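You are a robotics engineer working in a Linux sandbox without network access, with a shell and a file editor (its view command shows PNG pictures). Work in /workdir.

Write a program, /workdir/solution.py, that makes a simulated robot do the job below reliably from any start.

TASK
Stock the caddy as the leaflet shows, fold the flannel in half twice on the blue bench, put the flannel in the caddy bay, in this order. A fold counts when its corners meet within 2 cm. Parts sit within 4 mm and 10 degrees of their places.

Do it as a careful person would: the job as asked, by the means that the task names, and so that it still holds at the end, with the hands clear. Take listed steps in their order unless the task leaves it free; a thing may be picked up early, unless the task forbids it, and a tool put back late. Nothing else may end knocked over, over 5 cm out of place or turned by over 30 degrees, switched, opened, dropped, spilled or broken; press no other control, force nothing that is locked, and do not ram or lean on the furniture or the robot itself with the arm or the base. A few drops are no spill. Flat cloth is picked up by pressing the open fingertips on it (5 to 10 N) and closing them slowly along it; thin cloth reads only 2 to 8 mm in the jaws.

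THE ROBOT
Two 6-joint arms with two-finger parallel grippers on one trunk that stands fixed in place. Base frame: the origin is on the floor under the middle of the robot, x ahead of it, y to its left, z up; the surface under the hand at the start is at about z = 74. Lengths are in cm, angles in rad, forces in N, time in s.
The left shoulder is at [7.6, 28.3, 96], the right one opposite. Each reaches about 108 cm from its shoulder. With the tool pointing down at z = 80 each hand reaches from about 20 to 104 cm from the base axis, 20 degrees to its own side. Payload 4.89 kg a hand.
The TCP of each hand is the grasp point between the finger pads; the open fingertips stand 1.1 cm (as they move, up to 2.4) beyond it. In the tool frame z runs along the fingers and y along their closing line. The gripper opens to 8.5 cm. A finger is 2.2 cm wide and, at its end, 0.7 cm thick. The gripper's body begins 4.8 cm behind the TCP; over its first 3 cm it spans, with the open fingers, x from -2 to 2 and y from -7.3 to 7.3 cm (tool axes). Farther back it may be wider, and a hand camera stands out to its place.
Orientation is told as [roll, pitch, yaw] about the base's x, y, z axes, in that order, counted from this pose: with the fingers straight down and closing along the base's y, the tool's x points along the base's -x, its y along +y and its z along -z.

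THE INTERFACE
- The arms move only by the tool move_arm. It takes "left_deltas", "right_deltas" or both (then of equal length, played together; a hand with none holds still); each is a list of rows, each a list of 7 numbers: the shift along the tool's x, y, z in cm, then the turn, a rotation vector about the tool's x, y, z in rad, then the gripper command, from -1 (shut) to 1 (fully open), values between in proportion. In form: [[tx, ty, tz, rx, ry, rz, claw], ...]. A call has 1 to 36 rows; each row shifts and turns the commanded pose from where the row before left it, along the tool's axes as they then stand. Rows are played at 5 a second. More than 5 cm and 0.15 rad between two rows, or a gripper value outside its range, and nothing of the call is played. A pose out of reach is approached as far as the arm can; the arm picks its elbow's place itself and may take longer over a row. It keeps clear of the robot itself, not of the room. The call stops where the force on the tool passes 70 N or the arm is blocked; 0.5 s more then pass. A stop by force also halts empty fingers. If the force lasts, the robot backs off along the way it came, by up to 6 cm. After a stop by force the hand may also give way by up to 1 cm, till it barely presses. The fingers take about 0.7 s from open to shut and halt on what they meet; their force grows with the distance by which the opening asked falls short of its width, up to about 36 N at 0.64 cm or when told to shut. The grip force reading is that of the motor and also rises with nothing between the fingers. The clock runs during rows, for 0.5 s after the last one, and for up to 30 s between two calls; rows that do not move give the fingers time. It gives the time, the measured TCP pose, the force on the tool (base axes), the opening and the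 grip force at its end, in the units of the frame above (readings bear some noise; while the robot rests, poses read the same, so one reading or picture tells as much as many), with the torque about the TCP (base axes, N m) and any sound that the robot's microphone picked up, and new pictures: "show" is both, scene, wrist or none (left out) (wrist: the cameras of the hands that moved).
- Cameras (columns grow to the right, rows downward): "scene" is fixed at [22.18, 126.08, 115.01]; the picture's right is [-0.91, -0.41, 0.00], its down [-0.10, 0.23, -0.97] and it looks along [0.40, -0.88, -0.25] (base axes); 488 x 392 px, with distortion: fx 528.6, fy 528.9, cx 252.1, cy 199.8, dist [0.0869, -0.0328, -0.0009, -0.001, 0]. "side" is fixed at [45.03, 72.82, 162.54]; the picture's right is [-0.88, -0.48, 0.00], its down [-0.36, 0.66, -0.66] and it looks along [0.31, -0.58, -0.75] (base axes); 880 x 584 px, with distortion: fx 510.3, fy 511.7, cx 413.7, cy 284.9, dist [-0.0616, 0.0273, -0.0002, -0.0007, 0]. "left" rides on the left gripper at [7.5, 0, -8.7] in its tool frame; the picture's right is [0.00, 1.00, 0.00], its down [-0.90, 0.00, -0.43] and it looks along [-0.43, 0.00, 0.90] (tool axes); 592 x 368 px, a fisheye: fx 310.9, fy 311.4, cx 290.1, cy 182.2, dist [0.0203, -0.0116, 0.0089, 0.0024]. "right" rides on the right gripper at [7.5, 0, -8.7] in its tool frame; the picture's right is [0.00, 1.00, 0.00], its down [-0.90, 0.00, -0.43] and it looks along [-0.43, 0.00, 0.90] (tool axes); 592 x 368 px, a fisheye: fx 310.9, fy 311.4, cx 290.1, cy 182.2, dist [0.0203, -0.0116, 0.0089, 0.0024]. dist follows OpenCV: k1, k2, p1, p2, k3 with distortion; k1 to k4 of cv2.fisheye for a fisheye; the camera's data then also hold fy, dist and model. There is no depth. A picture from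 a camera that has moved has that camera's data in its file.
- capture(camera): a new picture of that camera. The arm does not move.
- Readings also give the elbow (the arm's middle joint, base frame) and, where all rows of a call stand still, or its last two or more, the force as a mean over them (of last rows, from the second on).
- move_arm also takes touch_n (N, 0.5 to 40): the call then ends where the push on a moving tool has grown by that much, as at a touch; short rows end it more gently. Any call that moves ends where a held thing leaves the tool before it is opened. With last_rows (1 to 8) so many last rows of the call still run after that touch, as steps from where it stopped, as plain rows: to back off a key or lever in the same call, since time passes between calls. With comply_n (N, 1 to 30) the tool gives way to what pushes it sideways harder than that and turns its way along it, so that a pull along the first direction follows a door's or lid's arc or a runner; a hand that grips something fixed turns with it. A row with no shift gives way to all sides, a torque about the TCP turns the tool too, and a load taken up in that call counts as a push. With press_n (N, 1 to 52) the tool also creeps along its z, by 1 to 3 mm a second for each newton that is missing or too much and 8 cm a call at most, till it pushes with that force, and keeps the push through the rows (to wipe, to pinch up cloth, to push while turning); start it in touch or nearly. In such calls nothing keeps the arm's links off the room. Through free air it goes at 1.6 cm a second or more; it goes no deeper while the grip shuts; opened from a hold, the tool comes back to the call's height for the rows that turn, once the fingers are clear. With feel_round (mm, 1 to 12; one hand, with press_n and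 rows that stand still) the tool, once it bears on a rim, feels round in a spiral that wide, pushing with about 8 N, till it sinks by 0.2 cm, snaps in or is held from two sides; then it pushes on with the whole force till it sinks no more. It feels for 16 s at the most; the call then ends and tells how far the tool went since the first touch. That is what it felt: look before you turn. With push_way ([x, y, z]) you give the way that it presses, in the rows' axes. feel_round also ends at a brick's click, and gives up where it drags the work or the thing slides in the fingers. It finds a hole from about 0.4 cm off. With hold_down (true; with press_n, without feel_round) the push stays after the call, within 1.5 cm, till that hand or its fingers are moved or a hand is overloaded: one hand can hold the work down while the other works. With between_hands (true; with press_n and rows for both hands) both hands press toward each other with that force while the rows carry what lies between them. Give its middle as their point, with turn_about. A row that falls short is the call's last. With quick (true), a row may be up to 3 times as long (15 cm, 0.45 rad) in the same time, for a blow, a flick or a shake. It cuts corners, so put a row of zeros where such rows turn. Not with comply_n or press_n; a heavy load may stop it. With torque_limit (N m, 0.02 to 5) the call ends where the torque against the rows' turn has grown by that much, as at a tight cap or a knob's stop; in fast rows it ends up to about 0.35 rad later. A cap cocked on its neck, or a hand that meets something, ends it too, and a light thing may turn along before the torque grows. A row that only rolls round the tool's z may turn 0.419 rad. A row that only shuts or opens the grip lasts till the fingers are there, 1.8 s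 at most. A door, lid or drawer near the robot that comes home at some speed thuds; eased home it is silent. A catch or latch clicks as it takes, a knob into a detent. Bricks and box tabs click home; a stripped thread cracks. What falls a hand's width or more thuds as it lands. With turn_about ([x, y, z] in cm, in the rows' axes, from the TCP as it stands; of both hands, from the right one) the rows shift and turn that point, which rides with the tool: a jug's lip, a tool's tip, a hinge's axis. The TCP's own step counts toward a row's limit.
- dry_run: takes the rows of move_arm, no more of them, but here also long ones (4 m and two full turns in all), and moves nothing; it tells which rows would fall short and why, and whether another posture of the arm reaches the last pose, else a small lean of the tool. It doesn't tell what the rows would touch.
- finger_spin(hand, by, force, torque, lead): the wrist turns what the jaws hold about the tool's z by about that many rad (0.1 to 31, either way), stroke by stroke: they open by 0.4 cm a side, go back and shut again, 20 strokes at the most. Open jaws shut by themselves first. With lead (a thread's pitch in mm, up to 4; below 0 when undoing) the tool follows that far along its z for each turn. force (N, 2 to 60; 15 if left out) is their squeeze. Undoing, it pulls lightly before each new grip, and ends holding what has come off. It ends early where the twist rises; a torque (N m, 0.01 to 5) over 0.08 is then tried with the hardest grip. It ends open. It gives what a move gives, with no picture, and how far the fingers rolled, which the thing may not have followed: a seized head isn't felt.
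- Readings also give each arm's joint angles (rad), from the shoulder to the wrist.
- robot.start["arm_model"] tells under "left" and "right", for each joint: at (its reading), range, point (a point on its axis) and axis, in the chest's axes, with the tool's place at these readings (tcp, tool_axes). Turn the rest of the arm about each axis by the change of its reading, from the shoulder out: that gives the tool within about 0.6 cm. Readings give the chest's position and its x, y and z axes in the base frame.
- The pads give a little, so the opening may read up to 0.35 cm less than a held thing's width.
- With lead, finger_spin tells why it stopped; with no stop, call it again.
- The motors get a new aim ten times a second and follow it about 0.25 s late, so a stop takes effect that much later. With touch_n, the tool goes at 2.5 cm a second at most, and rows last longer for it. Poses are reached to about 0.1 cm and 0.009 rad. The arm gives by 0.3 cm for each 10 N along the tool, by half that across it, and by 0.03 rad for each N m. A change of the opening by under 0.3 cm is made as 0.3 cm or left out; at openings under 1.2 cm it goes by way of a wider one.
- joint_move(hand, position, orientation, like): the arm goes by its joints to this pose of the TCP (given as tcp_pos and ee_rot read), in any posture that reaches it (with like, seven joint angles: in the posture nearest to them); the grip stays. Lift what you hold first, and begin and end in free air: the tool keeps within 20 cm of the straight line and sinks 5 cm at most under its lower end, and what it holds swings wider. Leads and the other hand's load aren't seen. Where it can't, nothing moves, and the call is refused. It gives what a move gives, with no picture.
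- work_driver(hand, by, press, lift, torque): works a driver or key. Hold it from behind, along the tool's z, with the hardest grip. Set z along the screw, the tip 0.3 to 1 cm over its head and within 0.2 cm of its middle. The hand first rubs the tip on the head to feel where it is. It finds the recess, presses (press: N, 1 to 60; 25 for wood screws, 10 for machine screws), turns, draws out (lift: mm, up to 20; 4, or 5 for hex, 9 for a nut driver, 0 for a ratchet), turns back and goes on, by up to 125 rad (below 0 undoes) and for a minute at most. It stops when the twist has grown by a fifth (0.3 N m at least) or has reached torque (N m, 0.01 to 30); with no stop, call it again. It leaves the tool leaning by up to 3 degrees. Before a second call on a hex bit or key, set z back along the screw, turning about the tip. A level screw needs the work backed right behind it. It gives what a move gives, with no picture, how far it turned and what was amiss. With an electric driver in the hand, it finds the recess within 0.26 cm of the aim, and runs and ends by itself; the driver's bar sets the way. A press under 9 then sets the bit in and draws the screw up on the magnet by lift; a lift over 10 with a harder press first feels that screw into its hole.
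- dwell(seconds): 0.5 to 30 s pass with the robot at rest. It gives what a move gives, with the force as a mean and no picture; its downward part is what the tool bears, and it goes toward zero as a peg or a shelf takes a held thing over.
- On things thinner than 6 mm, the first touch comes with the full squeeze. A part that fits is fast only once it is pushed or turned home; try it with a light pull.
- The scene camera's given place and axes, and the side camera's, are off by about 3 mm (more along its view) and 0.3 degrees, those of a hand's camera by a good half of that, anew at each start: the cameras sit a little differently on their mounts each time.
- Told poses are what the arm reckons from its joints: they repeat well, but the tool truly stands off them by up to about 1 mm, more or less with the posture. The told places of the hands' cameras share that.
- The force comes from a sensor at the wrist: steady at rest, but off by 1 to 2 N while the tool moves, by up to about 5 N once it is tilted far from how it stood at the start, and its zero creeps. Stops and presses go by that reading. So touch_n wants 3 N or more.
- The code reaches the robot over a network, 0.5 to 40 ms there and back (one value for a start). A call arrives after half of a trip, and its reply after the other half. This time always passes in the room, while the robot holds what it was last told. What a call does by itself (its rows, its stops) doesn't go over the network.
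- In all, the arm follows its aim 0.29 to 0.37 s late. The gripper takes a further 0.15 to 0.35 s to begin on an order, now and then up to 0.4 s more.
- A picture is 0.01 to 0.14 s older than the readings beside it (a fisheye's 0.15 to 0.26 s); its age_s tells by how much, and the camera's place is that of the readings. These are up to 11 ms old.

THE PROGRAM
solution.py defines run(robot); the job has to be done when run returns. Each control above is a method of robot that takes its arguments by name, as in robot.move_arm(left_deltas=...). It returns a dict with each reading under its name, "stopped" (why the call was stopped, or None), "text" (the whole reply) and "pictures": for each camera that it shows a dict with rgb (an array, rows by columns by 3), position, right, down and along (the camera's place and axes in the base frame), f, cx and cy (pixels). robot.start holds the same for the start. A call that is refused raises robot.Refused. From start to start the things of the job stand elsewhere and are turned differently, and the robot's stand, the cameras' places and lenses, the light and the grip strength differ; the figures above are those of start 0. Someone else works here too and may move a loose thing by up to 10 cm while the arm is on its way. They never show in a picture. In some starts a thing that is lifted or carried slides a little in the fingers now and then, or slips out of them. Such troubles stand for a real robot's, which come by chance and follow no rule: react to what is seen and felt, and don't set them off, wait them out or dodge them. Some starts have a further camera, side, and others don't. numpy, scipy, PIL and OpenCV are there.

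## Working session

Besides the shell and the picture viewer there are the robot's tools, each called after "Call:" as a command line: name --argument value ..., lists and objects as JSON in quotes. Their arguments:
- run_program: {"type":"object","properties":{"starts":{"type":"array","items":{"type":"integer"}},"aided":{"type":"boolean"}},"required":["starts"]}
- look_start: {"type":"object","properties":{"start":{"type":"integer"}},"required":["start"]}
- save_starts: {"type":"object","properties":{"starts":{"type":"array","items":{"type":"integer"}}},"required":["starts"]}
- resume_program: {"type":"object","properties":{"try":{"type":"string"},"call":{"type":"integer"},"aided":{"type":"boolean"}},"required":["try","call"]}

Start 0 reads:
time: 0.0
left_tcp_pos: [49.24, 33.46, 101.74]
left_ee_rot: [0.0, 0.0, 0.0]
left_contact_force: [0.0, 0.0, 0.0]
left_moment: [0.0, 0.0, 0.0]
left_width: 8.51
left_grip_force: 0.1
left_joint angles: [-0.113, -0.124, 0.0, 2.012, 1.888, 1.571, -0.113]
left_elbow: [0.89, 40.7, 138.2]
right_tcp_pos: [62.18, -15.34, 101.57]
right_ee_rot: [0.0, 0.0, 0.0]
right_contact_force: [0.0, 0.0, 0.0]
right_moment: [0.0, 0.0, 0.0]
right_width: 8.51
right_grip_force: 0.0
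right_joint angles: [0.225, 0.311, 0.0, 1.536, 1.847, 1.571, 0.225]
right_elbow: [18.53, -38.4, 136.5]
chest position: [0.01, 0.01, 96.02]
chest axes: [[1.0, -0.0002, 0.0], [0.0002, 1.0, 0.0], [0.0, 0.0, 1.0]]
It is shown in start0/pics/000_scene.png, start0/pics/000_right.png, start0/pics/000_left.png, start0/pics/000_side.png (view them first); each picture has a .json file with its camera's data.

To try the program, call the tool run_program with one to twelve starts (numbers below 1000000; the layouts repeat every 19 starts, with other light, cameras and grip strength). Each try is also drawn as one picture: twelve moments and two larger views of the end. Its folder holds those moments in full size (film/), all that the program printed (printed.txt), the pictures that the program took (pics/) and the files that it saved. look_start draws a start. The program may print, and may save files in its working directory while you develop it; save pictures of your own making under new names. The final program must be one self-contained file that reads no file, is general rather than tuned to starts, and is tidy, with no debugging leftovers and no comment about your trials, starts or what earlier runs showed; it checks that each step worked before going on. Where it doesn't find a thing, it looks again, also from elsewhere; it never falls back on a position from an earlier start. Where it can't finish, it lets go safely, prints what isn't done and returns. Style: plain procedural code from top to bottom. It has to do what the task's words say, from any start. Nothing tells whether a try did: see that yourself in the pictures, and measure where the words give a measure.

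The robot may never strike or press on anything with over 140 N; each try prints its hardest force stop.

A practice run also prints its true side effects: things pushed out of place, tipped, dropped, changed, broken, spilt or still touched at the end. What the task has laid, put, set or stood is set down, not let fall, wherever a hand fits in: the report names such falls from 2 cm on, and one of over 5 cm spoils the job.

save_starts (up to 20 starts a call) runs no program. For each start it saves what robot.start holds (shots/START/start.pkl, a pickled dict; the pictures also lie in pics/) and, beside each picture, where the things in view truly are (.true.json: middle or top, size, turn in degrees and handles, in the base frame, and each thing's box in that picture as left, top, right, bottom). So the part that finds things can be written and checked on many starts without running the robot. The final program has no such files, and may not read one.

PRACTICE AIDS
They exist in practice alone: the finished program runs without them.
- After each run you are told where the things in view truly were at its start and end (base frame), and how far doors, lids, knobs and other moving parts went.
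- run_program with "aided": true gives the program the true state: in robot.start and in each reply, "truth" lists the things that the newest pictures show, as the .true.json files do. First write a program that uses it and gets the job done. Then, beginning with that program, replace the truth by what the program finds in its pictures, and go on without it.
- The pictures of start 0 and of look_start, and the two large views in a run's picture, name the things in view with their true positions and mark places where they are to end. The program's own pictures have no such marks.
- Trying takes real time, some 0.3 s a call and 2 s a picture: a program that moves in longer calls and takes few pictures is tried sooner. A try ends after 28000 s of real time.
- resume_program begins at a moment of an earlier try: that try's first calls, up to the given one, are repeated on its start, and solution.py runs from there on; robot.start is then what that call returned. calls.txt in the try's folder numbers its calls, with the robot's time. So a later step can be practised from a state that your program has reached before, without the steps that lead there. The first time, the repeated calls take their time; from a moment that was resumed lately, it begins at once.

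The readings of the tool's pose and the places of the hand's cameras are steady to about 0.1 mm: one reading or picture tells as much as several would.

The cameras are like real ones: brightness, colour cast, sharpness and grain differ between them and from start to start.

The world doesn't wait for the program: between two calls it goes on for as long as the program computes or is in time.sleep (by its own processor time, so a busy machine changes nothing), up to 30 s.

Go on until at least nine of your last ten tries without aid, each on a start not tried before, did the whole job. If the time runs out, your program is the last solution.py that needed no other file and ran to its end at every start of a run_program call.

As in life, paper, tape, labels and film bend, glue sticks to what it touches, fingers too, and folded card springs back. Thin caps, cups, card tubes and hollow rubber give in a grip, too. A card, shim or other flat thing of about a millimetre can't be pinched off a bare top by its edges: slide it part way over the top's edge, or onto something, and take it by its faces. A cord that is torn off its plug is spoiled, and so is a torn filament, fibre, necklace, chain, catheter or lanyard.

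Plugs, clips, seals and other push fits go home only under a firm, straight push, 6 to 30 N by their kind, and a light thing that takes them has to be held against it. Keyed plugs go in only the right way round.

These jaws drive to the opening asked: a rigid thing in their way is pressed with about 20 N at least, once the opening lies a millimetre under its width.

```bash
cd /workdir; ls -laR . | head -60; for f in start0/pics/*.json; do echo $f; cat $f; echo; done; nproc; free -g; python3 -c "import sys, numpy, scipy, cv2, PIL; print(sys.version, numpy.__version__, scipy.__version__, cv2.__version__, PIL.__version__)"; pip list 2>/dev/null
```

```text
.:
total 16
drwxr-xr-x  4 agent agent 4096 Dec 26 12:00 .
drwxr-xr-x 22 root  root  4096 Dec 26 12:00 ..
drwxr-xr-x  2 agent agent 4096 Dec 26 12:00 pics
drwxr-xr-x  3 agent agent 4096 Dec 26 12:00 start0

./pics:
total 8
drwxr-xr-x 2 agent agent 4096 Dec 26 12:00 .
drwxr-xr-x 4 agent agent 4096 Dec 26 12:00 ..

./start0:
total 12
drwxr-xr-x 3 agent agent 4096 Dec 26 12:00 .
drwxr-xr-x 4 agent agent 4096 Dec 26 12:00 ..
drwxr-xr-x 2 agent agent 4096 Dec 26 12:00 pics

./start0/pics:
total 1520
drwxr-xr-x 2 agent agent   4096 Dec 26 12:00 .
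drwxr-xr-x 3 agent agent   4096 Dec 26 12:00 ..
-rw-r--r-- 1 agent agent    269 Jan  1  1970 000_left.json
-rw-r--r-- 1 agent agent 327226 Jan  1  1970 000_left.png
-rw-r--r-- 1 agent agent    270 Jan  1  1970 000_right.json
-rw-r--r-- 1 agent agent 283769 Jan  1  1970 000_right.png
-rw-r--r-- 1 agent agent    277 Jan  1  1970 000_scene.json
-rw-r--r-- 1 agent agent 277207 Jan  1  1970 000_scene.png
-rw-r--r-- 1 agent agent    275 Jan  1  1970 000_side.json
-rw-r--r-- 1 agent agent 638576 Jan  1  1970 000_side.png
start0/pics/000_left.json
{"position": [41.63, 33.56, 110.42], "right": [-0.0008, 1.0, 0.0003], "down": [0.9024, 0.0006, 0.4309], "along": [0.4309, 0.0006, -0.9024], "f": 310.9, "cx": 290.1, "cy": 182.2, "fy": 311.4, "dist": [0.0203, -0.0116, 0.0089, 0.0024], "model": "fisheye", "age_s": 0.172}
start0/pics/000_right.json
{"position": [54.78, -15.25, 110.37], "right": [-0.0016, 1.0, 0.0003], "down": [0.9025, 0.0013, 0.4308], "along": [0.4308, 0.0009, -0.9025], "f": 310.9, "cx": 290.1, "cy": 182.2, "fy": 311.4, "dist": [0.0203, -0.0116, 0.0089, 0.0024], "model": "fisheye", "age_s": 0.193}
start0/pics/000_scene.json
{"position": [22.18, 126.08, 115.01], "right": [-0.9128, -0.4083, 0.0], "down": [-0.1023, 0.2288, -0.9681], "along": [0.3953, -0.8837, -0.2506], "f": 528.6, "cx": 252.1, "cy": 199.8, "fy": 528.9, "dist": [0.0869, -0.0328, -0.0009, -0.001, 0], "model": "radial", "age_s": 0.098}
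start0/pics/000_side.json
{"position": [45.03, 72.82, 162.54], "right": [-0.8799, -0.4752, 0.0], "down": [-0.357, 0.661, -0.6601], "along": [0.3137, -0.5808, -0.7512], "f": 510.3, "cx": 413.7, "cy": 284.9, "fy": 511.7, "dist": [-0.0616, 0.0273, -0.0002, -0.0007, 0], "model": "radial", "age_s": 0.117}
2
               total        used        free      shared  buff/cache   available
Mem:               3           0           3           0           0           3
Swap:              0           0           0
3.13.15 (main, Aug  5 2026, 12:25:43) [GCC 15.3.0] 2.3.5 1.16.1 4.12.0 12.3.0
```

View /workdir/start0/pics/000_scene.png

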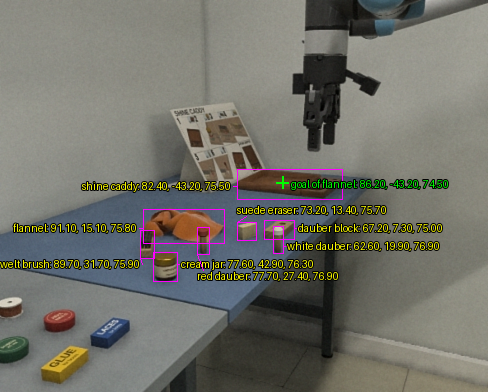

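View /workdir/start0/pics/000_side.png

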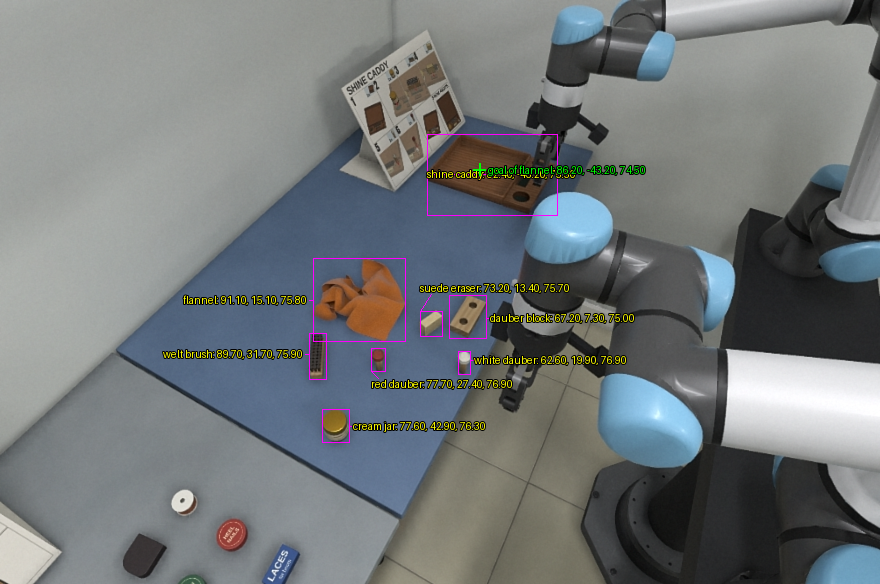

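View /workdir/start0/pics/000_left.png

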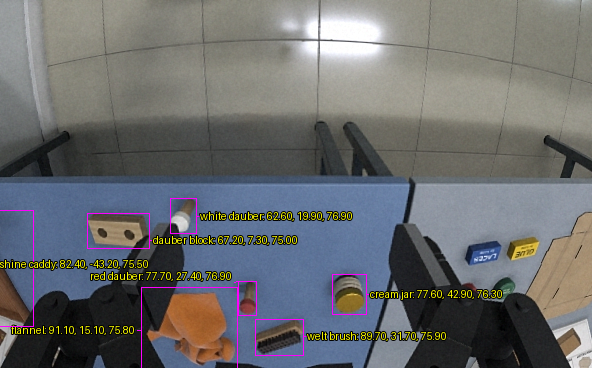

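View /workdir/start0/pics/000_right.png

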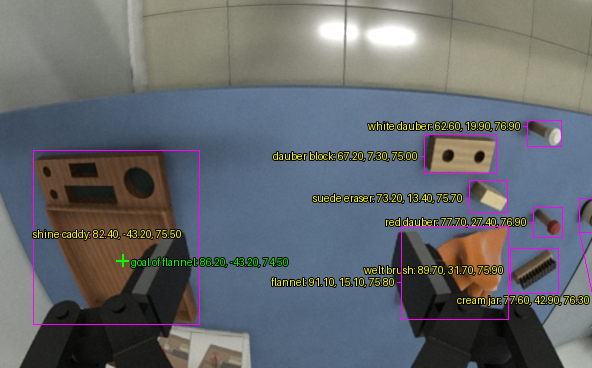

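Call:
save_starts --starts '[0,1,2,3,4,5,6,7,8,9,10,11,12,13,14,15,16,17,18,19]'

```text
shots/0: start.pkl, pics/000_scene.true.json, pics/000_right.true.json, pics/000_left.true.json, pics/000_side.true.json
shots/1: start.pkl, pics/000_scene.true.json, pics/000_right.true.json, pics/000_left.true.json, pics/000_side.true.json
shots/2: start.pkl, pics/000_scene.true.json, pics/000_right.true.json, pics/000_left.true.json, pics/000_side.true.json
shots/3: start.pkl, pics/000_scene.true.json, pics/000_right.true.json, pics/000_left.true.json, pics/000_side.true.json
shots/4: start.pkl, pics/000_scene.true.json, pics/000_right.true.json, pics/000_left.true.json, pics/000_side.true.json
shots/5: start.pkl, pics/000_scene.true.json, pics/000_right.true.json, pics/000_left.true.json, pics/000_side.true.json
shots/6: start.pkl, pics/000_scene.true.json, pics/000_right.true.json, pics/000_left.true.json, pics/000_side.true.json
shots/7: start.pkl, pics/000_scene.true.json, pics/000_right.true.json, pics/000_left.true.json, pics/000_side.true.json
shots/8: start.pkl, pics/000_scene.true.json, pics/000_right.true.json, pics/000_left.true.json, pics/000_side.true.json
shots/9: start.pkl, pics/000_scene.true.json, pics/000_right.true.json, pics/000_left.true.json, pics/000_side.true.json
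shots/10: start.pkl, pics/000_scene.true.json, pics/000_right.true.json, pics/000_left.true.json, pics/000_side.true.json
shots/11: start.pkl, pics/000_scene.true.json, pics/000_right.true.json, pics/000_left.true.json, pics/000_side.true.json
shots/12: start.pkl, pics/000_scene.true.json, pics/000_right.true.json, pics/000_left.true.json, pics/000_side.true.json
shots/13: start.pkl, pics/000_scene.true.json, pics/000_right.true.json, pics/000_left.true.json, pics/000_side.true.json
shots/14: start.pkl, pics/000_scene.true.json, pics/000_right.true.json, pics/000_left.true.json, pics/000_side.true.json
shots/15: start.pkl, pics/000_scene.true.json, pics/000_right.true.json, pics/000_left.true.json, pics/000_side.true.json
shots/16: start.pkl, pics/000_scene.true.json, pics/000_right.true.json, pics/000_left.true.json, pics/000_side.true.json
shots/17: start.pkl, pics/000_scene.true.json, pics/000_right.true.json, pics/000_left.true.json, pics/000_side.true.json
shots/18: start.pkl, pics/000_scene.true.json, pics/000_right.true.json, pics/000_left.true.json, pics/000_side.true.json
shots/19: start.pkl, pics/000_scene.true.json, pics/000_right.true.json, pics/000_left.true.json, pics/000_side.true.json
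```

```bash
cd /workdir; ls -R shots/0 shots/1; cat shots/0/pics/000_side.true.json; echo; cat shots/0/pics/000_right.true.json; echo; python3 -c "
import pickle
s=pickle.load(open('shots/0/start.pkl','rb'))
for k,v in s.items():
    if k=='pictures':
        for c,p in v.items(): print(c,{kk:(vv if kk!='rgb' else vv.shape) for kk,vv in p.items()})
    else: print(k,':',v)
"
```

```text
shots/0:
pics
start.pkl

shots/0/pics:
000_left.json
000_left.png
000_left.true.json
000_right.json
000_right.png
000_right.true.json
000_scene.json
000_scene.png
000_scene.true.json
000_side.json
000_side.png
000_side.true.json

shots/1:
pics
start.pkl

shots/1/pics:
000_left.json
000_left.png
000_left.true.json
000_right.json
000_right.png
000_right.true.json
000_scene.json
000_scene.png
000_scene.true.json
000_side.json
000_side.png
000_side.true.json
{"time_s": 0.0, "things": [{"name": "cream jar", "centre": [77.6, 42.9, 76.3], "size": [4.4, 4.4, 4.6], "yaw": -107.0, "tilt": 0, "foot_top_z": [74.0, 78.6], "box": [322, 409, 349, 442]}, {"name": "welt brush", "centre": [89.7, 31.7, 75.9], "size": [9.0, 2.6, 3.8], "yaw": -58.0, "tilt": 0, "foot_top_z": [74.0, 77.8], "box": [309, 333, 326, 379]}, {"name": "suede eraser", "centre": [73.2, 13.4, 75.7], "size": [4.8, 2.0, 3.4], "yaw": 69.0, "tilt": 0, "foot_top_z": [74.0, 77.4], "box": [420, 311, 442, 336]}, {"name": "white dauber", "centre": [62.6, 19.9, 76.9], "size": [2.4, 2.4, 5.9], "yaw": -127.0, "tilt": 0, "foot_top_z": [74.0, 79.9], "box": [458, 351, 470, 374]}, {"name": "red dauber", "centre": [77.7, 27.4, 76.9], "size": [2.4, 2.4, 5.9], "yaw": 180.0, "tilt": 0, "foot_top_z": [74.0, 79.9], "box": [371, 348, 385, 371]}, {"name": "flannel", "centre": [91.1, 15.1, 75.8], "corners": [[95.9, 4.3, 76.1], [97.4, 22.6, 74.4], [80.1, 21.1,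 74.1], [84.2, 7.2, 74.1]], "top_z": 79.9, "own_corners": [[97.4, 22.6, 74.4], [95.0, 13.3, 74.1], [95.9, 4.3, 76.1], [80.1, 21.1, 74.1]], "lies_open": 0.28, "box": [313, 258, 405, 341]}, {"name": "blue bench", "top": [94.7, -9.7, 74.0], "size": [118.0, 68.0], "yaw": -90.0}, {"name": "caddy bay", "top": [86.2, -43.2, 74.5], "size": [21.0, 21.4], "yaw": -90.0}, {"name": "dauber block", "centre": [67.2, 7.3, 75.0], "size": [9.5, 4.5, 2.0], "yaw": -90.0, "tilt": 0, "foot_top_z": [74.0, 76.0], "box": [449, 295, 486, 338]}, {"name": "shine caddy", "centre": [82.4, -43.2, 75.5], "size": [22.5, 30.5, 3.0], "yaw": -90.0, "tilt": 0, "foot_top_z": [74.0, 77.0], "box": [427, 134, 557, 215]}]}
{"time_s": 0.0, "things": [{"name": "cream jar", "centre": [77.6, 42.9, 76.3], "size": [4.4, 4.4, 4.6], "yaw": -107.0, "tilt": 0, "foot_top_z": [74.0, 78.6], "box": [579, 198, 609, 232]}, {"name": "welt brush", "centre": [89.7, 31.7, 75.9], "size": [9.0, 2.6, 3.8], "yaw": -58.0, "tilt": 0, "foot_top_z": [74.0, 77.8], "box": [510, 248, 558, 293]}, {"name": "suede eraser", "centre": [73.2, 13.4, 75.7], "size": [4.8, 2.0, 3.4], "yaw": 69.0, "tilt": 0, "foot_top_z": [74.0, 77.4], "box": [469, 180, 507, 212]}, {"name": "white dauber", "centre": [62.6, 19.9, 76.9], "size": [2.4, 2.4, 5.9], "yaw": -127.0, "tilt": 0, "foot_top_z": [74.0, 79.9], "box": [527, 120, 561, 146]}, {"name": "red dauber", "centre": [77.7, 27.4, 76.9], "size": [2.4, 2.4, 5.9], "yaw": 180.0, "tilt": 0, "foot_top_z": [74.0, 79.9], "box": [533, 207, 562, 237]}, {"name": "flannel", "centre": [91.1, 15.1, 75.8], "corners": [[95.9, 4.3, 76.1], [97.4, 22.6, 74.4], [80.1, 21.1, 74.1], [84.2, 7.2, 74.1]], "top_z": 79.9, "own_corners": [[97.4, 22.6, 74.4], [95.0, 13.3, 74.1], [95.9, 4.3, 76.1], [80.1, 21.1, 74.1]], "lies_open": 0.28, "box":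 [401, 226, 508, 319]}, {"name": "blue bench", "top": [94.7, -9.7, 74.0], "size": [118.0, 68.0], "yaw": -90.0}, {"name": "caddy bay", "top": [86.2, -43.2, 74.5], "size": [21.0, 21.4], "yaw": -90.0}, {"name": "dauber block", "centre": [67.2, 7.3, 75.0], "size": [9.5, 4.5, 2.0], "yaw": -90.0, "tilt": 0, "foot_top_z": [74.0, 76.0], "box": [424, 134, 496, 173]}, {"name": "shine caddy", "centre": [82.4, -43.2, 75.5], "size": [22.5, 30.5, 3.0], "yaw": -90.0, "tilt": 0, "foot_top_z": [74.0, 77.0], "box": [33, 150, 199, 324]}]}
stopped : None
text : time: 0.0
left_tcp_pos: [49.24, 33.46, 101.74]
left_ee_rot: [0.0, 0.0, 0.0]
left_contact_force: [0.0, 0.0, 0.0]
left_moment: [0.0, 0.0, 0.0]
left_width: 8.51
left_grip_force: 0.1
left_joint angles: [-0.113, -0.124, 0.0, 2.012, 1.888, 1.571, -0.113]
left_elbow: [0.89, 40.7, 138.2]
right_tcp_pos: [62.18, -15.34, 101.57]
right_ee_rot: [0.0, 0.0, 0.0]
right_contact_force: [0.0, 0.0, 0.0]
right_moment: [0.0, 0.0, 0.0]
right_width: 8.51
right_grip_force: 0.0
right_joint angles: [0.225, 0.311, 0.0, 1.536, 1.847, 1.571, 0.225]
right_elbow: [18.53, -38.4, 136.5]
chest position: [0.01, 0.01, 96.02]
chest axes: [[1.0, -0.0002, 0.0], [0.0002, 1.0, 0.0], [0.0, 0.0, 1.0]]
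time : 0.0
left_tcp_pos : [49.24, 33.46, 101.74]
left_ee_rot : [0.0, 0.0, 0.0]
left_contact_force : [0.0, 0.0, 0.0]
left_moment : [0.0, 0.0, 0.0]
left_width : 8.51
left_grip_force : 0.1
left_joint angles : [-0.113, -0.124, 0.0, 2.012, 1.888, 1.571, -0.113]
left_elbow : [0.89, 40.7, 138.2]
right_tcp_pos : [62.18, -15.34, 101.57]
right_ee_rot : [0.0, 0.0, 0.0]
right_contact_force : [0.0, 0.0, 0.0]
right_moment : [0.0, 0.0, 0.0]
right_width : 8.51
right_grip_force : 0.0
right_joint angles : [0.225, 0.311, 0.0, 1.536, 1.847, 1.571, 0.225]
right_elbow : [18.53, -38.4, 136.5]
chest position : [0.01, 0.01, 96.02]
chest axes : [[1.0, -0.0002, 0.0], [0.0002, 1.0, 0.0], [0.0, 0.0, 1.0]]
scene {'position': array([ 22.18, 126.08, 115.01]), 'right': array([-0.9128, -0.4083,  0.    ]), 'down': array([-0.1023,  0.2288, -0.9681]), 'along': array([ 0.3953, -0.8837, -0.2506]), 'f': 528.6, 'cx': 252.1, 'cy': 199.8, 'fy': 528.9, 'dist': array([ 0.0869, -0.0328, -0.0009, -0.001 ,  0.    ]), 'model': 'radial', 'age_s': 0.098, 'rgb': (392, 488, 3)}
right {'position': array([ 54.78, -15.25, 110.37]), 'right': array([-1.6e-03,  1.0e+00,  3.0e-04]), 'down': array([0.9025, 0.0013, 0.4308]), 'along': array([ 4.308e-01,  9.000e-04, -9.025e-01]), 'f': 310.9, 'cx': 290.1, 'cy': 182.2, 'fy': 311.4, 'dist': array([ 0.0203, -0.0116,  0.0089,  0.0024]), 'model': 'fisheye', 'age_s': 0.193, 'rgb': (368, 592, 3)}
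left {'position': array([ 41.63,  33.56, 110.42]), 'right': array([-8.e-04,  1.e+00,  3.e-04]), 'down': array([9.024e-01, 6.000e-04, 4.309e-01]), 'along': array([ 4.309e-01,  6.000e-04, -9.024e-01]), 'f': 310.9, 'cx': 290.1, 'cy': 182.2, 'fy': 311.4, 'dist': array([ 0.0203, -0.0116,  0.0089,  0.0024]), 'model': 'fisheye', 'age_s': 0.172, 'rgb': (368, 592, 3)}
side {'position': array([ 45.03,  72.82, 162.54]), 'right': array([-0.8799, -0.4752,  0.    ]), 'down': array([-0.357 ,  0.661 , -0.6601]), 'along': array([ 0.3137, -0.5808, -0.7512]), 'f': 510.3, 'cx': 413.7, 'cy': 284.9, 'fy': 511.7, 'dist': array([-0.0616,  0.0273, -0.0002, -0.0007,  0.    ]), 'model': 'radial', 'age_s': 0.117, 'rgb': (584, 880, 3)}
arm_model : {'left': {'at': [-0.11414, -0.12392, 0.0, 2.01202, 1.88792, 1.57132, -0.11432], 'range': [[-2.96706, 2.96706], [-1.65806, 1.95477], [0.0, 0.0], [0.03491, 2.86234], [-1.15192, 4.76475], [-2.96706, 2.96706], [-3.05433, 3.05433]], 'point': [[6.0, 42.0, 0.0], [7.57, 28.29, 0.0], [7.57, 28.29, 0.0], [0.86, 40.71, 42.17], [37.86, 44.95, 29.95], [39.31, 32.33, 29.95], [49.24, 33.47, 19.95]], 'axis': [[0.0, 0.0, -1.0], [-0.1138, 0.9935, 0.0], [0.0, 0.0, 0.0], [-0.1138, 0.9935, 0.0], [0.1138, -0.9935, 0.0], [0.9935, 0.1138, 0.0], [0.0001, -0.0006, 1.0]], 'slides': [False, False, False, False, False, False, False], 'tcp': [49.24, 33.48, 5.74], 'tool_axes': [[-1.0, 0.0002, 0.0001], [0.0002, 1.0, 0.0006], [-0.0001, 0.0006, -1.0]]}, 'right': {'at': [0.2255, 0.31154, 0.0, 1.53519, 1.84638, 1.56992, 0.22497], 'range': [[-2.96706, 2.96706], [-1.65806, 1.95477], [0.0, 0.0], [0.03491, 2.86234], [-1.15192, 4.76475], [-2.96706, 2.96706], [-3.05433, 3.05433]], 'point': [[6.0, -42.0, 0.0], [2.91, -28.55, 0.0], [2.91, -28.55, 0.0], [18.54, -38.41, 40.45], [55.3, -29.97, 29.78],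 [52.46, -17.59, 29.78], [62.21, -15.35, 19.78]], 'axis': [[0.0, 0.0, 1.0], [-0.2236, 0.9747, 0.0], [0.0, 0.0, 0.0], [-0.2236, 0.9747, 0.0], [0.2236, -0.9747, 0.0], [-0.9747, -0.2236, 0.0002], [-0.0004, 0.0008, -1.0]], 'slides': [False, False, False, False, False, False, False], 'tcp': [62.2, -15.34, 5.57], 'tool_axes': [[-1.0, -0.0006, 0.0004], [-0.0006, 1.0, 0.0008], [-0.0004, 0.0008, -1.0]]}}
```

```bash
cd /workdir; cat > truth.py <<'E'
import json,glob,sys,pickle
def truth(s):
    T={}
    for f in glob.glob(f'shots/{s}/pics/*.true.json'):
        for t in json.load(open(f))['things']:
            T[t['name']]=t
    return T
if __name__=='__main__':
  for s in range(20):
    T=truth(s)
    st=pickle.load(open(f'shots/{s}/start.pkl','rb'))
    print('==',s,st['left_tcp_pos'],st['right_tcp_pos'],st['left_ee_rot'],st['right_ee_rot'],st['chest position'],{c:(p['rgb'].shape[:2],p['f']) for c,p in st['pictures'].items()})
    for n in sorted(T):
        t=dict(T[n]); t.pop('box',None); t.pop('name'); t.pop('foot_top_z',None); t.pop('corners',None)
        print('  ',n,*t.values())
E
python3 truth.py
```

```text
== 0 [49.24, 33.46, 101.74] [62.18, -15.34, 101.57] [0.0, 0.0, 0.0] [0.0, 0.0, 0.0] [0.01, 0.01, 96.02] {'scene': ((392, 488), 528.6), 'right': ((368, 592), 310.9), 'left': ((368, 592), 310.9), 'side': ((584, 880), 510.3)}
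   blue bench [94.7, -9.7, 74.0] [118.0, 68.0] -90.0
   caddy bay [86.2, -43.2, 74.5] [21.0, 21.4] -90.0
   cream jar [77.6, 42.9, 76.3] [4.4, 4.4, 4.6] -107.0 0
   dauber block [67.2, 7.3, 75.0] [9.5, 4.5, 2.0] -90.0 0
   flannel [91.1, 15.1, 75.8] 79.9 [[97.4, 22.6, 74.4], [95.0, 13.3, 74.1], [95.9, 4.3, 76.1], [80.1, 21.1, 74.1]] 0.28
   red dauber [77.7, 27.4, 76.9] [2.4, 2.4, 5.9] 180.0 0
   shine caddy [82.4, -43.2, 75.5] [22.5, 30.5, 3.0] -90.0 0
   suede eraser [73.2, 13.4, 75.7] [4.8, 2.0, 3.4] 69.0 0
   welt brush [89.7, 31.7, 75.9] [9.0, 2.6, 3.8] -58.0 0
   white dauber [62.6, 19.9, 76.9] [2.4, 2.4, 5.9] -127.0 0
== 1 [58.67, 37.53, 99.19] [64.64, -12.73, 100.25] [0.0, 0.0, 0.0] [0.0, 0.0, 0.0] [0.01, -0.01, 96.0] {'scene': ((392, 488), 528.6), 'right': ((368, 592), 310.9), 'left': ((368, 592), 310.9), 'side': ((584, 880), 686.0)}
   blue bench [89.7, -4.7, 74.0] [118.0, 68.0] -90.0
   caddy bay [81.2, -38.2, 74.5] [21.0, 21.4] -90.0
   cream jar [62.1, 40.6, 76.3] [4.4, 4.4, 4.6] -107.0 0
   dauber block [62.2, 12.3, 75.0] [9.5, 4.5, 2.0] -90.0 0
   flannel [87.3, 19.4, 76.3] 80.6 [[94.9, 27.5, 76.5], [90.5, 17.7, 74.1], [92.4, 9.9, 77.1], [80.1, 23.9, 74.1]] 0.26
   laces [67.2, 71.5, 74.9] [6.0, 3.0, 1.8] -85.0 0
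   red dauber [76.9, 3.0, 76.9] [2.4, 2.4, 5.9] 136.0 0
   shine caddy [77.4, -38.2, 75.5] [22.5, 30.5, 3.0] -90.0 0
   suede eraser [87.3, 38.1, 75.7] [4.8, 2.0, 3.4] -105.0 0
   welt brush [63.0, 31.6, 75.9] [9.0, 2.6, 3.8] -71.0 0
   white dauber [64.5, 19.8, 76.9] [2.4, 2.4, 5.9] 90.0 0
== 2 [56.87, 37.09, 107.14] [55.44, -7.74, 108.14] [0.0, 0.0, 0.0] [0.002, 0.0, -0.002] [0.0, 0.01, 96.0] {'scene': ((392, 488), 447.0), 'right': ((368, 592), 310.9), 'left': ((368, 592), 310.9), 'side': ((584, 880), 766.0)}
   blue bench [89.7, -9.7, 74.0] [118.0, 68.0] -90.0
   caddy bay [81.2, -43.2, 74.5] [21.0, 21.4] -90.0
   cream jar [74.0, 41.1, 76.3] [4.4, 4.4, 4.6] -98.0 0
   dauber block [62.2, 7.3, 75.0] [9.5, 4.5, 2.0] -90.0 0
   flannel [85.1, 15.5, 75.8] 80.2 [[93.5, 23.2, 75.6], [88.7, 13.6, 74.1], [84.8, 4.0, 79.2], [77.6, 22.0, 74.1]] 0.28
   laces [67.2, 66.5, 74.9] [6.0, 3.0, 1.8] -85.0 0
   red dauber [72.5, 29.5, 76.9] [2.4, 2.4, 5.9] 75.0 0
   suede eraser [84.0, 29.5, 75.7] [4.8, 2.0, 3.4] 106.0 0
   welt brush [63.6, 42.3, 75.9] [9.0, 2.6, 3.8] 80.0 0
   white dauber [64.5, 23.6, 76.9] [2.4, 2.4, 5.9] -138.0 0
== 3 [65.98, 32.64, 107.04] [63.38, -14.56, 103.78] [0.0, 0.0, -0.001] [0.0, 0.0, 0.0] [-0.01, 0.0, 95.98] {'scene': ((392, 488), 502.1), 'right': ((368, 592), 310.9), 'left': ((368, 592), 310.9), 'side': ((584, 880), 550.7)}
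   blue bench [94.7, -4.7, 74.0] [118.0, 68.0] -90.0
   caddy bay [86.2, -38.2, 74.5] [21.0, 21.4] -90.0
   cream jar [83.5, 7.5, 76.3] [4.4, 4.4, 4.6] 99.0 0
   dauber block [67.2, 12.3, 75.0] [9.5, 4.5, 2.0] -90.0 0
   flannel [94.5, 20.1, 76.0] 80.6 [[104.7, 25.0, 75.9], [98.3, 17.6, 74.1], [93.8, 11.4, 78.2], [89.0, 27.5, 74.1]] 0.26
   red dauber [73.5, 3.4, 76.9] [2.4, 2.4, 5.9] 169.0 0
   shine caddy [82.4, -38.2, 75.5] [22.5, 30.5, 3.0] -90.0 0
   suede eraser [92.1, 49.5, 75.7] [4.8, 2.0, 3.4] -81.0 0
   welt brush [75.2, 29.7, 75.9] [9.0, 2.6, 3.8] -81.0 0
   white dauber [68.5, 35.9, 76.9] [2.4, 2.4, 5.9] -30.0 0
== 4 [62.68, 45.36, 106.21] [55.51, -7.72, 101.6] [0.0, 0.0, 0.0] [0.0, 0.0, 0.0] [0.03, -0.01, 96.0] {'scene': ((392, 488), 417.7), 'right': ((368, 592), 310.9), 'left': ((368, 592), 310.9), 'side': ((584, 880), 659.2)}
   blue bench [84.7, 0.3, 74.0] [118.0, 68.0] -90.0
   caddy bay [76.2, -33.2, 74.5] [21.0, 21.4] -90.0
   cream jar [60.6, 37.2, 76.3] [4.4, 4.4, 4.6] -109.0 0
   dauber block [57.2, 17.3, 75.0] [9.5, 4.5, 2.0] -90.0 0
   flannel [80.0, 24.9, 75.9] 79.8 [[85.8, 33.2, 74.2], [84.4, 22.4, 74.1], [79.9, 13.1, 77.9], [73.2, 30.7, 74.1]] 0.31
   laces [62.2, 76.5, 74.9] [6.0, 3.0, 1.8] -85.0 0
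   red dauber [69.7, 10.2, 76.9] [2.4, 2.4, 5.9] -156.0 0
   shine caddy [72.4, -33.2, 75.5] [22.5, 30.5, 3.0] -90.0 0
   suede eraser [59.9, 30.1, 75.7] [4.8, 2.0, 3.4] -11.0 0
   welt brush [63.4, 51.7, 75.9] [9.0, 2.6, 3.8] 100.0 0
   white dauber [54.0, 32.8, 76.9] [2.4, 2.4, 5.9] 168.0 0
== 5 [48.52, 40.6, 104.49] [64.11, -8.34, 98.06] [0.0, 0.0, 0.0] [0.0, 0.0, 0.0] [-0.01, -0.0, 96.01] {'scene': ((392, 488), 528.6), 'right': ((368, 592), 310.9), 'left': ((368, 592), 310.9), 'side': ((584, 880), 678.4)}
   blue bench [84.7, 0.3, 74.0] [118.0, 68.0] -90.0
   caddy bay [76.2, -33.2, 74.5] [21.0, 21.4] -90.0
   cream jar [73.0, 40.6, 76.3] [4.4, 4.4, 4.6] 112.0 0
   dauber block [57.2, 17.3, 75.0] [9.5, 4.5, 2.0] -90.0 0
   flannel [83.3, 26.8, 76.0] 79.9 [[90.0, 32.5, 78.1], [88.4, 26.2, 74.1], [89.1, 18.3, 76.2], [75.2, 30.9, 74.1]] 0.26
   leaflet [100.9, -26.1, 87.3] [42.0, 19.3, 26.5] -91.0 0
   red dauber [52.3, 36.2, 76.9] [2.4, 2.4, 5.9] -95.0 0
   shine caddy [72.4, -33.2, 75.5] [22.5, 30.5, 3.0] -90.0 0
   suede eraser [59.6, 38.3, 75.7] [4.8, 2.0, 3.4] -129.0 0
   welt brush [60.1, 1.9, 75.9] [9.0, 2.6, 3.8] 171.0 0
   white dauber [66.2, 10.3, 76.9] [2.4, 2.4, 5.9] 159.0 0
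== 6 [60.11, 33.05, 101.66] [54.21, -13.94, 99.01] [-0.002, 0.0, 0.0] [0.0, 0.0, 0.0] [0.01, -0.0, 96.0] {'scene': ((392, 488), 528.6), 'right': ((368, 592), 310.9), 'left': ((368, 592), 310.9), 'side': ((584, 880), 680.9)}
   blue bench [89.7, -9.7, 74.0] [118.0, 68.0] -90.0
   caddy bay [81.2, -43.2, 74.5] [21.0, 21.4] -90.0
   cream jar [61.9, 23.5, 76.3] [4.4, 4.4, 4.6] 81.0 0
   dauber block [62.2, 7.3, 75.0] [9.5, 4.5, 2.0] -90.0 0
   flannel [87.5, 13.2, 76.1] 80.3 [[98.3, 15.6, 75.4], [91.2, 10.2, 74.1], [84.6, 0.2, 74.1], [81.8, 19.6, 74.1]] 0.26
   laces [67.2, 66.5, 74.9] [6.0, 3.0, 1.8] -85.0 0
   red dauber [72.5, 24.5, 76.9] [2.4, 2.4, 5.9] 42.0 0
   shine caddy [77.4, -43.2, 75.5] [22.5, 30.5, 3.0] -90.0 0
   suede eraser [69.4, 33.1, 75.7] [4.8, 2.0, 3.4] -92.0 0
   welt brush [71.7, 7.5, 75.9] [9.0, 2.6, 3.8] -86.0 0
   white dauber [57.4, 17.6, 76.9] [2.4, 2.4, 5.9] -110.0 0
== 7 [65.97, 32.41, 98.57] [56.22, -22.45, 107.55] [0.0, 0.0, 0.0] [0.0, 0.0, 0.0] [0.0, -0.01, 96.0] {'scene': ((392, 488), 528.6), 'right': ((368, 592), 310.9), 'left': ((368, 592), 310.9), 'side': ((584, 880), 727.7)}
   blue bench [94.7, -9.7, 74.0] [118.0, 68.0] -90.0
   caddy bay [86.2, -43.2, 74.5] [21.0, 21.4] -90.0
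   cream jar [71.7, 31.9, 76.3] [4.4, 4.4, 4.6] -10.0 0
   dauber block [67.2, 7.3, 75.0] [9.5, 4.5, 2.0] -90.0 0
   flannel [87.9, 21.2, 76.1] 80.5 [[97.9, 24.9, 74.1], [88.8, 18.2, 74.1], [86.0, 8.7, 76.6], [83.3, 29.4, 74.1]] 0.26
   laces [72.2, 66.5, 74.9] [6.0, 3.0, 1.8] -85.0 0
   nail tin [82.2, 66.5, 74.8] [4.7, 4.7, 1.7] -90.0 0
   red dauber [74.8, 0.1, 76.9] [2.4, 2.4, 5.9] -2.0 0
   suede eraser [76.8, 23.5, 75.7] [4.8, 2.0, 3.4] 119.0 0
   welt brush [84.9, 39.0, 75.9] [9.0, 2.6, 3.8] 157.0 0
   white dauber [63.7, 17.5, 76.9] [2.4, 2.4, 5.9] 159.0 0
== 8 [53.7, 29.89, 107.65] [52.41, -19.86, 108.86] [0.002, -0.002, 0.0] [0.002, 0.0, 0.0] [-0.01, -0.01, 96.0] {'scene': ((392, 488), 528.6), 'right': ((368, 592), 310.9), 'left': ((368, 592), 310.9), 'side': ((584, 880), 766.0)}
   blue bench [94.7, -9.7, 74.0] [118.0, 68.0] -90.0
   caddy bay [86.2, -43.2, 74.5] [21.0, 21.4] -90.0
   cream jar [67.7, 43.4, 76.3] [4.4, 4.4, 4.6] -145.0 0
   dauber block [67.2, 7.3, 75.0] [9.5, 4.5, 2.0] -90.0 0
   flannel [90.1, 20.0, 76.0] 80.0 [[94.2, 29.5, 78.3], [93.5, 19.3, 74.1], [95.7, 9.3, 76.7], [80.7, 25.2, 74.1]] 0.28
   red dauber [80.8, 6.7, 76.9] [2.4, 2.4, 5.9] -4.0 0
   suede eraser [73.6, 16.9, 75.7] [4.8, 2.0, 3.4] 122.0 0
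   welt brush [75.2, 26.8, 75.9] [9.0, 2.6, 3.8] 54.0 0
   white dauber [69.3, 36.3, 76.9] [2.4, 2.4, 5.9] -148.0 0
== 9 [50.51, 24.39, 107.55] [58.85, -20.02, 103.18] [0.0, 0.0, 0.001] [0.0, 0.0, 0.0] [-0.0, 0.0, 95.99] {'scene': ((392, 488), 528.6), 'right': ((368, 592), 310.9), 'left': ((368, 592), 310.9), 'side': ((584, 880), 766.0)}
   blue bench [89.7, -4.7, 74.0] [118.0, 68.0] -90.0
   caddy bay [81.2, -38.2, 74.5] [21.0, 21.4] -90.0
   cream jar [65.2, 29.0, 76.3] [4.4, 4.4, 4.6] 39.0 0
   dauber block [62.2, 12.3, 75.0] [9.5, 4.5, 2.0] -90.0 0
   flannel [86.3, 23.2, 76.1] 80.5 [[92.9, 29.4, 78.8], [91.1, 21.8, 74.1], [91.5, 14.9, 75.9], [81.9, 28.7, 74.1]] 0.23
   red dauber [68.2, -7.9, 76.9] [2.4, 2.4, 5.9] -130.0 0
   shine caddy [77.4, -38.2, 75.5] [22.5, 30.5, 3.0] -90.0 0
   suede eraser [57.9, 31.7, 75.7] [4.8, 2.0, 3.4] -102.0 0
   welt brush [73.1, 39.5, 75.9] [9.0, 2.6, 3.8] 27.0 0
   white dauber [79.3, 9.2, 76.9] [2.4, 2.4, 5.9] 35.0 0
== 10 [63.81, 32.06, 108.17] [53.49, -16.72, 102.55] [0.0, 0.0, 0.0] [0.0, 0.0, 0.0] [0.01, 0.0, 96.0] {'scene': ((392, 488), 480.2), 'right': ((368, 592), 310.9), 'left': ((368, 592), 310.9), 'side': ((584, 880), 766.0)}
   blue bench [99.7, -4.7, 74.0] [118.0, 68.0] -90.0
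   caddy bay [91.2, -38.2, 74.5] [21.0, 21.4] -90.0
   cream jar [76.1, 26.5, 76.3] [4.4, 4.4, 4.6] -112.0 0
   dauber block [72.2, 12.3, 75.0] [9.5, 4.5, 2.0] -90.0 0
   flannel [100.8, 19.8, 76.0] 80.6 [[107.1, 28.5, 74.8], [103.4, 18.8, 74.1], [105.1, 10.9, 78.0], [92.0, 23.8, 74.1]] 0.26
   red dauber [75.0, 41.5, 76.9] [2.4, 2.4, 5.9] -130.0 0
   suede eraser [87.9, -5.7, 75.7] [4.8, 2.0, 3.4] -96.0 0
   welt brush [93.3, 42.0, 75.9] [9.0, 2.6, 3.8] -109.0 0
   white dauber [74.0, 34.4, 76.9] [2.4, 2.4, 5.9] -23.0 0
== 11 [52.27, 42.4, 102.43] [60.67, -14.02, 104.53] [0.002, 0.0, 0.0] [0.0, 0.0, 0.0] [0.0, 0.01, 95.99] {'scene': ((392, 488), 528.6), 'right': ((368, 592), 310.9), 'left': ((368, 592), 310.9), 'side': ((584, 880), 766.0)}
   blue bench [84.7, 0.3, 74.0] [118.0, 68.0] -90.0
   caddy bay [76.2, -33.2, 74.5] [21.0, 21.4] -90.0
   cream jar [69.5, 34.5, 76.3] [4.4, 4.4, 4.6] 0.0 0
   dauber block [57.2, 17.3, 75.0] [9.5, 4.5, 2.0] -90.0 0
   flannel [85.2, 24.9, 76.1] 80.8 [[85.9, 33.8, 74.1], [89.0, 23.2, 74.3], [90.4, 15.9, 74.2], [79.7, 31.1, 75.9]] 0.23
   laces [62.2, 76.5, 74.9] [6.0, 3.0, 1.8] -85.0 0
   red dauber [56.6, 53.5, 76.9] [2.4, 2.4, 5.9] 106.0 0
   shine caddy [72.4, -33.2, 75.5] [22.5, 30.5, 3.0] -90.0 0
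   suede eraser [65.4, 21.4, 75.7] [4.8, 2.0, 3.4] -23.0 0
   welt brush [61.8, 40.8, 75.9] [9.0, 2.6, 3.8] 126.0 0
   white dauber [58.0, 27.9, 76.9] [2.4, 2.4, 5.9] -78.0 0
== 12 [68.8, 42.0, 102.26] [54.97, -10.83, 107.84] [0.0, 0.0, 0.0] [0.001, 0.0, 0.0] [0.01, 0.01, 96.01] {'scene': ((392, 488), 446.8), 'right': ((368, 592), 310.9), 'left': ((368, 592), 310.9), 'side': ((584, 880), 766.0)}
   blue bench [99.7, 0.3, 74.0] [118.0, 68.0] -90.0
   caddy bay [91.2, -33.2, 74.5] [21.0, 21.4] -90.0
   cream jar [82.1, 41.7, 76.3] [4.4, 4.4, 4.6] -75.0 0
   dauber block [72.2, 17.3, 75.0] [9.5, 4.5, 2.0] -90.0 0
   flannel [95.7, 25.9, 76.2] 80.5 [[101.2, 37.0, 74.7], [100.4, 25.5, 74.2], [103.0, 15.5, 76.3], [86.1, 30.2, 74.1]] 0.28
   laces [77.2, 76.5, 74.9] [6.0, 3.0, 1.8] -85.0 0
   red dauber [72.1, 35.3, 76.9] [2.4, 2.4, 5.9] -24.0 0
   suede eraser [72.0, 43.8, 75.7] [4.8, 2.0, 3.4] 2.0 0
   welt brush [79.6, 30.9, 75.9] [9.0, 2.6, 3.8] -62.0 0
   white dauber [87.6, -0.6, 76.9] [2.4, 2.4, 5.9] 46.0 0
== 13 [69.1, 40.49, 98.76] [54.38, -13.7, 108.32] [0.0, 0.0, -0.002] [0.002, -0.002, -0.002] [-0.01, -0.0, 96.02] {'scene': ((392, 488), 528.6), 'right': ((368, 592), 310.9), 'left': ((368, 592), 310.9), 'side': ((584, 880), 551.7)}
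   blue bench [99.7, -4.7, 74.0] [118.0, 68.0] -90.0
   caddy bay [91.2, -38.2, 74.5] [21.0, 21.4] -90.0
   cream jar [80.7, 41.8, 76.3] [4.4, 4.4, 4.6] 13.0 0
   dauber block [72.2, 12.3, 75.0] [9.5, 4.5, 2.0] -90.0 0
   flannel [98.1, 18.3, 75.9] 80.2 [[106.6, 24.9, 74.8], [100.8, 16.2, 74.1], [100.7, 13.9, 75.1], [90.9, 26.4, 74.1]] 0.26
   laces [77.2, 71.5, 74.9] [6.0, 3.0, 1.8] -85.0 0
   nail tin [87.2, 71.5, 74.8] [4.7, 4.7, 1.7] -90.0 0
   red dauber [83.2, -6.0, 76.9] [2.4, 2.4, 5.9] 71.0 0
   suede eraser [74.4, 44.9, 75.7] [4.8, 2.0, 3.4] 68.0 0
   welt brush [70.9, 20.7, 75.9] [9.0, 2.6, 3.8] 7.0 0
   white dauber [77.8, 29.5, 76.9] [2.4, 2.4, 5.9] -99.0 0
== 14 [56.94, 38.13, 108.15] [55.16, -9.79, 104.81] [0.0, 0.0, 0.0] [0.0, 0.0, -0.002] [0.01, 0.02, 96.0] {'scene': ((392, 488), 509.7), 'right': ((368, 592), 310.9), 'left': ((368, 592), 310.9), 'side': ((584, 880), 684.7)}
   blue bench [94.7, -4.7, 74.0] [118.0, 68.0] -90.0
   caddy bay [86.2, -38.2, 74.5] [21.0, 21.4] -90.0
   cream jar [75.0, 46.2, 76.3] [4.4, 4.4, 4.6] -120.0 0
   dauber block [67.2, 12.3, 75.0] [9.5, 4.5, 2.0] -90.0 0
   flannel [88.2, 16.8, 76.0] 79.8 [[97.0, 23.4, 76.9], [90.8, 15.5, 74.1], [91.3, 6.1, 77.2], [82.4, 25.6, 74.1]] 0.25
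   red dauber [92.6, 42.8, 76.9] [2.4, 2.4, 5.9] -17.0 0
   suede eraser [70.9, 28.3, 75.7] [4.8, 2.0, 3.4] 81.0 0
   welt brush [82.5, -6.5, 75.9] [9.0, 2.6, 3.8] 64.0 0
   white dauber [65.3, 21.8, 76.9] [2.4, 2.4, 5.9] -8.0 0
== 15 [58.83, 42.13, 100.94] [54.41, -13.69, 108.8] [0.0, 0.0, -0.002] [-0.002, -0.004, 0.0] [0.0, 0.01, 96.0] {'scene': ((392, 488), 528.6), 'right': ((368, 592), 310.9), 'left': ((368, 592), 310.9), 'side': ((584, 880), 762.5)}
   blue bench [89.7, 0.3, 74.0] [118.0, 68.0] -90.0
   caddy bay [81.2, -33.2, 74.5] [21.0, 21.4] -90.0
   cream jar [66.6, 46.7, 76.3] [4.4, 4.4, 4.6] 123.0 0
   dauber block [62.2, 17.3, 75.0] [9.5, 4.5, 2.0] -90.0 0
   flannel [86.7, 34.5, 76.2] 80.6 [[91.0, 42.5, 78.1], [91.2, 33.8, 74.1], [90.3, 29.0, 76.8], [81.1, 39.4, 74.1]] 0.26
   laces [67.2, 76.5, 74.9] [6.0, 3.0, 1.8] -85.0 0
   red dauber [76.9, 4.2, 76.9] [2.4, 2.4, 5.9] 144.0 0
   shine caddy [77.4, -33.2, 75.5] [22.5, 30.5, 3.0] -90.0 0
   suede eraser [78.2, 50.4, 75.7] [4.8, 2.0, 3.4] -119.0 0
   welt brush [62.5, 26.8, 75.9] [9.0, 2.6, 3.8] -154.0 0
   white dauber [61.8, -3.5, 76.9] [2.4, 2.4, 5.9] -75.0 0
== 16 [54.34, 31.67, 101.0] [63.18, -19.3, 102.33] [0.0, 0.0, 0.0] [0.0, 0.0, 0.0] [0.01, -0.0, 96.0] {'scene': ((392, 488), 528.6), 'right': ((368, 592), 310.9), 'left': ((368, 592), 310.9), 'side': ((584, 880), 597.2)}
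   blue bench [89.7, -9.7, 74.0] [118.0, 68.0] -90.0
   caddy bay [81.2, -43.2, 74.5] [21.0, 21.4] -90.0
   cream jar [78.9, -8.3, 76.3] [4.4, 4.4, 4.6] 176.0 0
   dauber block [62.2, 7.3, 75.0] [9.5, 4.5, 2.0] -90.0 0
   flannel [88.7, 15.5, 76.0] 80.4 [[93.8, 23.1, 77.9], [93.1, 14.1, 74.1], [93.6, 5.9, 77.0], [81.4, 21.3, 74.1]] 0.22
   red dauber [62.8, 18.8, 76.9] [2.4, 2.4, 5.9] -24.0 0
   shine caddy [77.4, -43.2, 75.5] [22.5, 30.5, 3.0] -90.0 0
   suede eraser [70.1, 34.6, 75.7] [4.8, 2.0, 3.4] -122.0 0
   welt brush [60.3, 28.1, 75.9] [9.0, 2.6, 3.8] -101.0 0
   white dauber [75.9, 28.7, 76.9] [2.4, 2.4, 5.9] 124.0 0
== 17 [66.16, 43.42, 104.82] [54.97, -10.83, 105.8] [0.0, 0.0, 0.0] [0.0, 0.0, -0.002] [0.0, -0.0, 95.99] {'scene': ((392, 488), 528.6), 'right': ((368, 592), 310.9), 'left': ((368, 592), 310.9), 'side': ((584, 880), 725.9)}
   blue bench [89.7, 0.3, 74.0] [118.0, 68.0] -90.0
   caddy bay [81.2, -33.2, 74.5] [21.0, 21.4] -90.0
   cream jar [74.6, 52.7, 76.3] [4.4, 4.4, 4.6] -26.0 0
   dauber block [62.2, 17.3, 75.0] [9.5, 4.5, 2.0] -90.0 0
   flannel [88.5, 28.0, 76.0] 79.8 [[95.5, 37.2, 75.6], [92.8, 27.5, 74.1], [96.1, 17.4, 75.4], [80.2, 33.2, 74.1]] 0.26
   laces [67.2, 76.5, 74.9] [6.0, 3.0, 1.8] -85.0 0
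   red dauber [76.8, 45.1, 76.9] [2.4, 2.4, 5.9] 48.0 0
   shine caddy [77.4, -33.2, 75.5] [22.5, 30.5, 3.0] -90.0 0
   suede eraser [63.5, 27.5, 75.7] [4.8, 2.0, 3.4] 46.0 0
   welt brush [68.0, 43.5, 75.9] [9.0, 2.6, 3.8] 108.0 0
   white dauber [70.5, 22.1, 76.9] [2.4, 2.4, 5.9] 94.0 0
== 18 [57.56, 42.0, 108.63] [54.17, -14.52, 100.3] [0.002, 0.002, -0.002] [0.002, -0.002, -0.003] [-0.0, 0.01, 96.0] {'scene': ((392, 488), 458.0), 'right': ((368, 592), 310.9), 'left': ((368, 592), 310.9), 'side': ((584, 880), 660.2)}
   blue bench [89.7, 0.3, 74.0] [118.0, 68.0] -90.0
   caddy bay [81.2, -33.2, 74.5] [21.0, 21.4] -90.0
   cream jar [64.0, 38.2, 76.3] [4.4, 4.4, 4.6] -58.0 0
   dauber block [62.2, 17.3, 75.0] [9.5, 4.5, 2.0] -90.0 0
   flannel [90.0, 30.4, 75.8] 79.9 [[94.4, 39.1, 77.5], [96.0, 29.0, 74.1], [97.1, 19.9, 76.8], [85.7, 33.5, 74.1]] 0.3
   red dauber [75.5, 34.9, 76.9] [2.4, 2.4, 5.9] 109.0 0
   shine caddy [77.4, -33.2, 75.5] [22.5, 30.5, 3.0] -90.0 0
   suede eraser [63.3, 30.8, 75.7] [4.8, 2.0, 3.4] 31.0 0
   welt brush [86.0, 49.4, 75.9] [9.0, 2.6, 3.8] -24.0 0
   white dauber [81.1, 13.6, 76.9] [2.4, 2.4, 5.9] -17.0 0
== 19 [54.22, 34.08, 106.24] [57.07, -20.69, 102.21] [0.0, -0.002, 0.0] [0.0, 0.0, 0.0] [-0.0, 0.01, 96.0] {'scene': ((392, 488), 528.6), 'right': ((368, 592), 310.9), 'left': ((368, 592), 310.9), 'side': ((584, 880), 644.3)}
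   blue bench [94.7, -9.7, 74.0] [118.0, 68.0] -90.0
   caddy bay [86.2, -43.2, 74.5] [21.0, 21.4] -90.0
   cream jar [77.6, 42.9, 76.3] [4.4, 4.4, 4.6] -107.0 0
   dauber block [67.2, 7.3, 75.0] [9.5, 4.5, 2.0] -90.0 0
   flannel [91.1, 15.1, 75.8] 79.9 [[97.4, 22.6, 74.4], [95.0, 13.3, 74.1], [95.9, 4.3, 76.1], [80.1, 21.1, 74.1]] 0.28
   red dauber [77.7, 27.4, 76.9] [2.4, 2.4, 5.9] 180.0 0
   shine caddy [82.4, -43.2, 75.5] [22.5, 30.5, 3.0] -90.0 0
   suede eraser [73.2, 13.4, 75.7] [4.8, 2.0, 3.4] 69.0 0
   welt brush [89.7, 31.7, 75.9] [9.0, 2.6, 3.8] -58.0 0
   white dauber [62.6, 19.9, 76.9] [2.4, 2.4, 5.9] -127.0 0
```

```bash
cd /workdir; mkdir -p v; python3 -c "
import cv2,numpy as np
for k in range(0,20,4):
    ims=[cv2.resize(cv2.imread(f'shots/{s}/pics/000_side.png'),(880,584)) for s in range(k,k+4)]
    cv2.imwrite(f'v/side{k}.png',np.vstack([np.hstack(ims[:2]),np.hstack(ims[2:])]))
"
```

```text
(no output)
```

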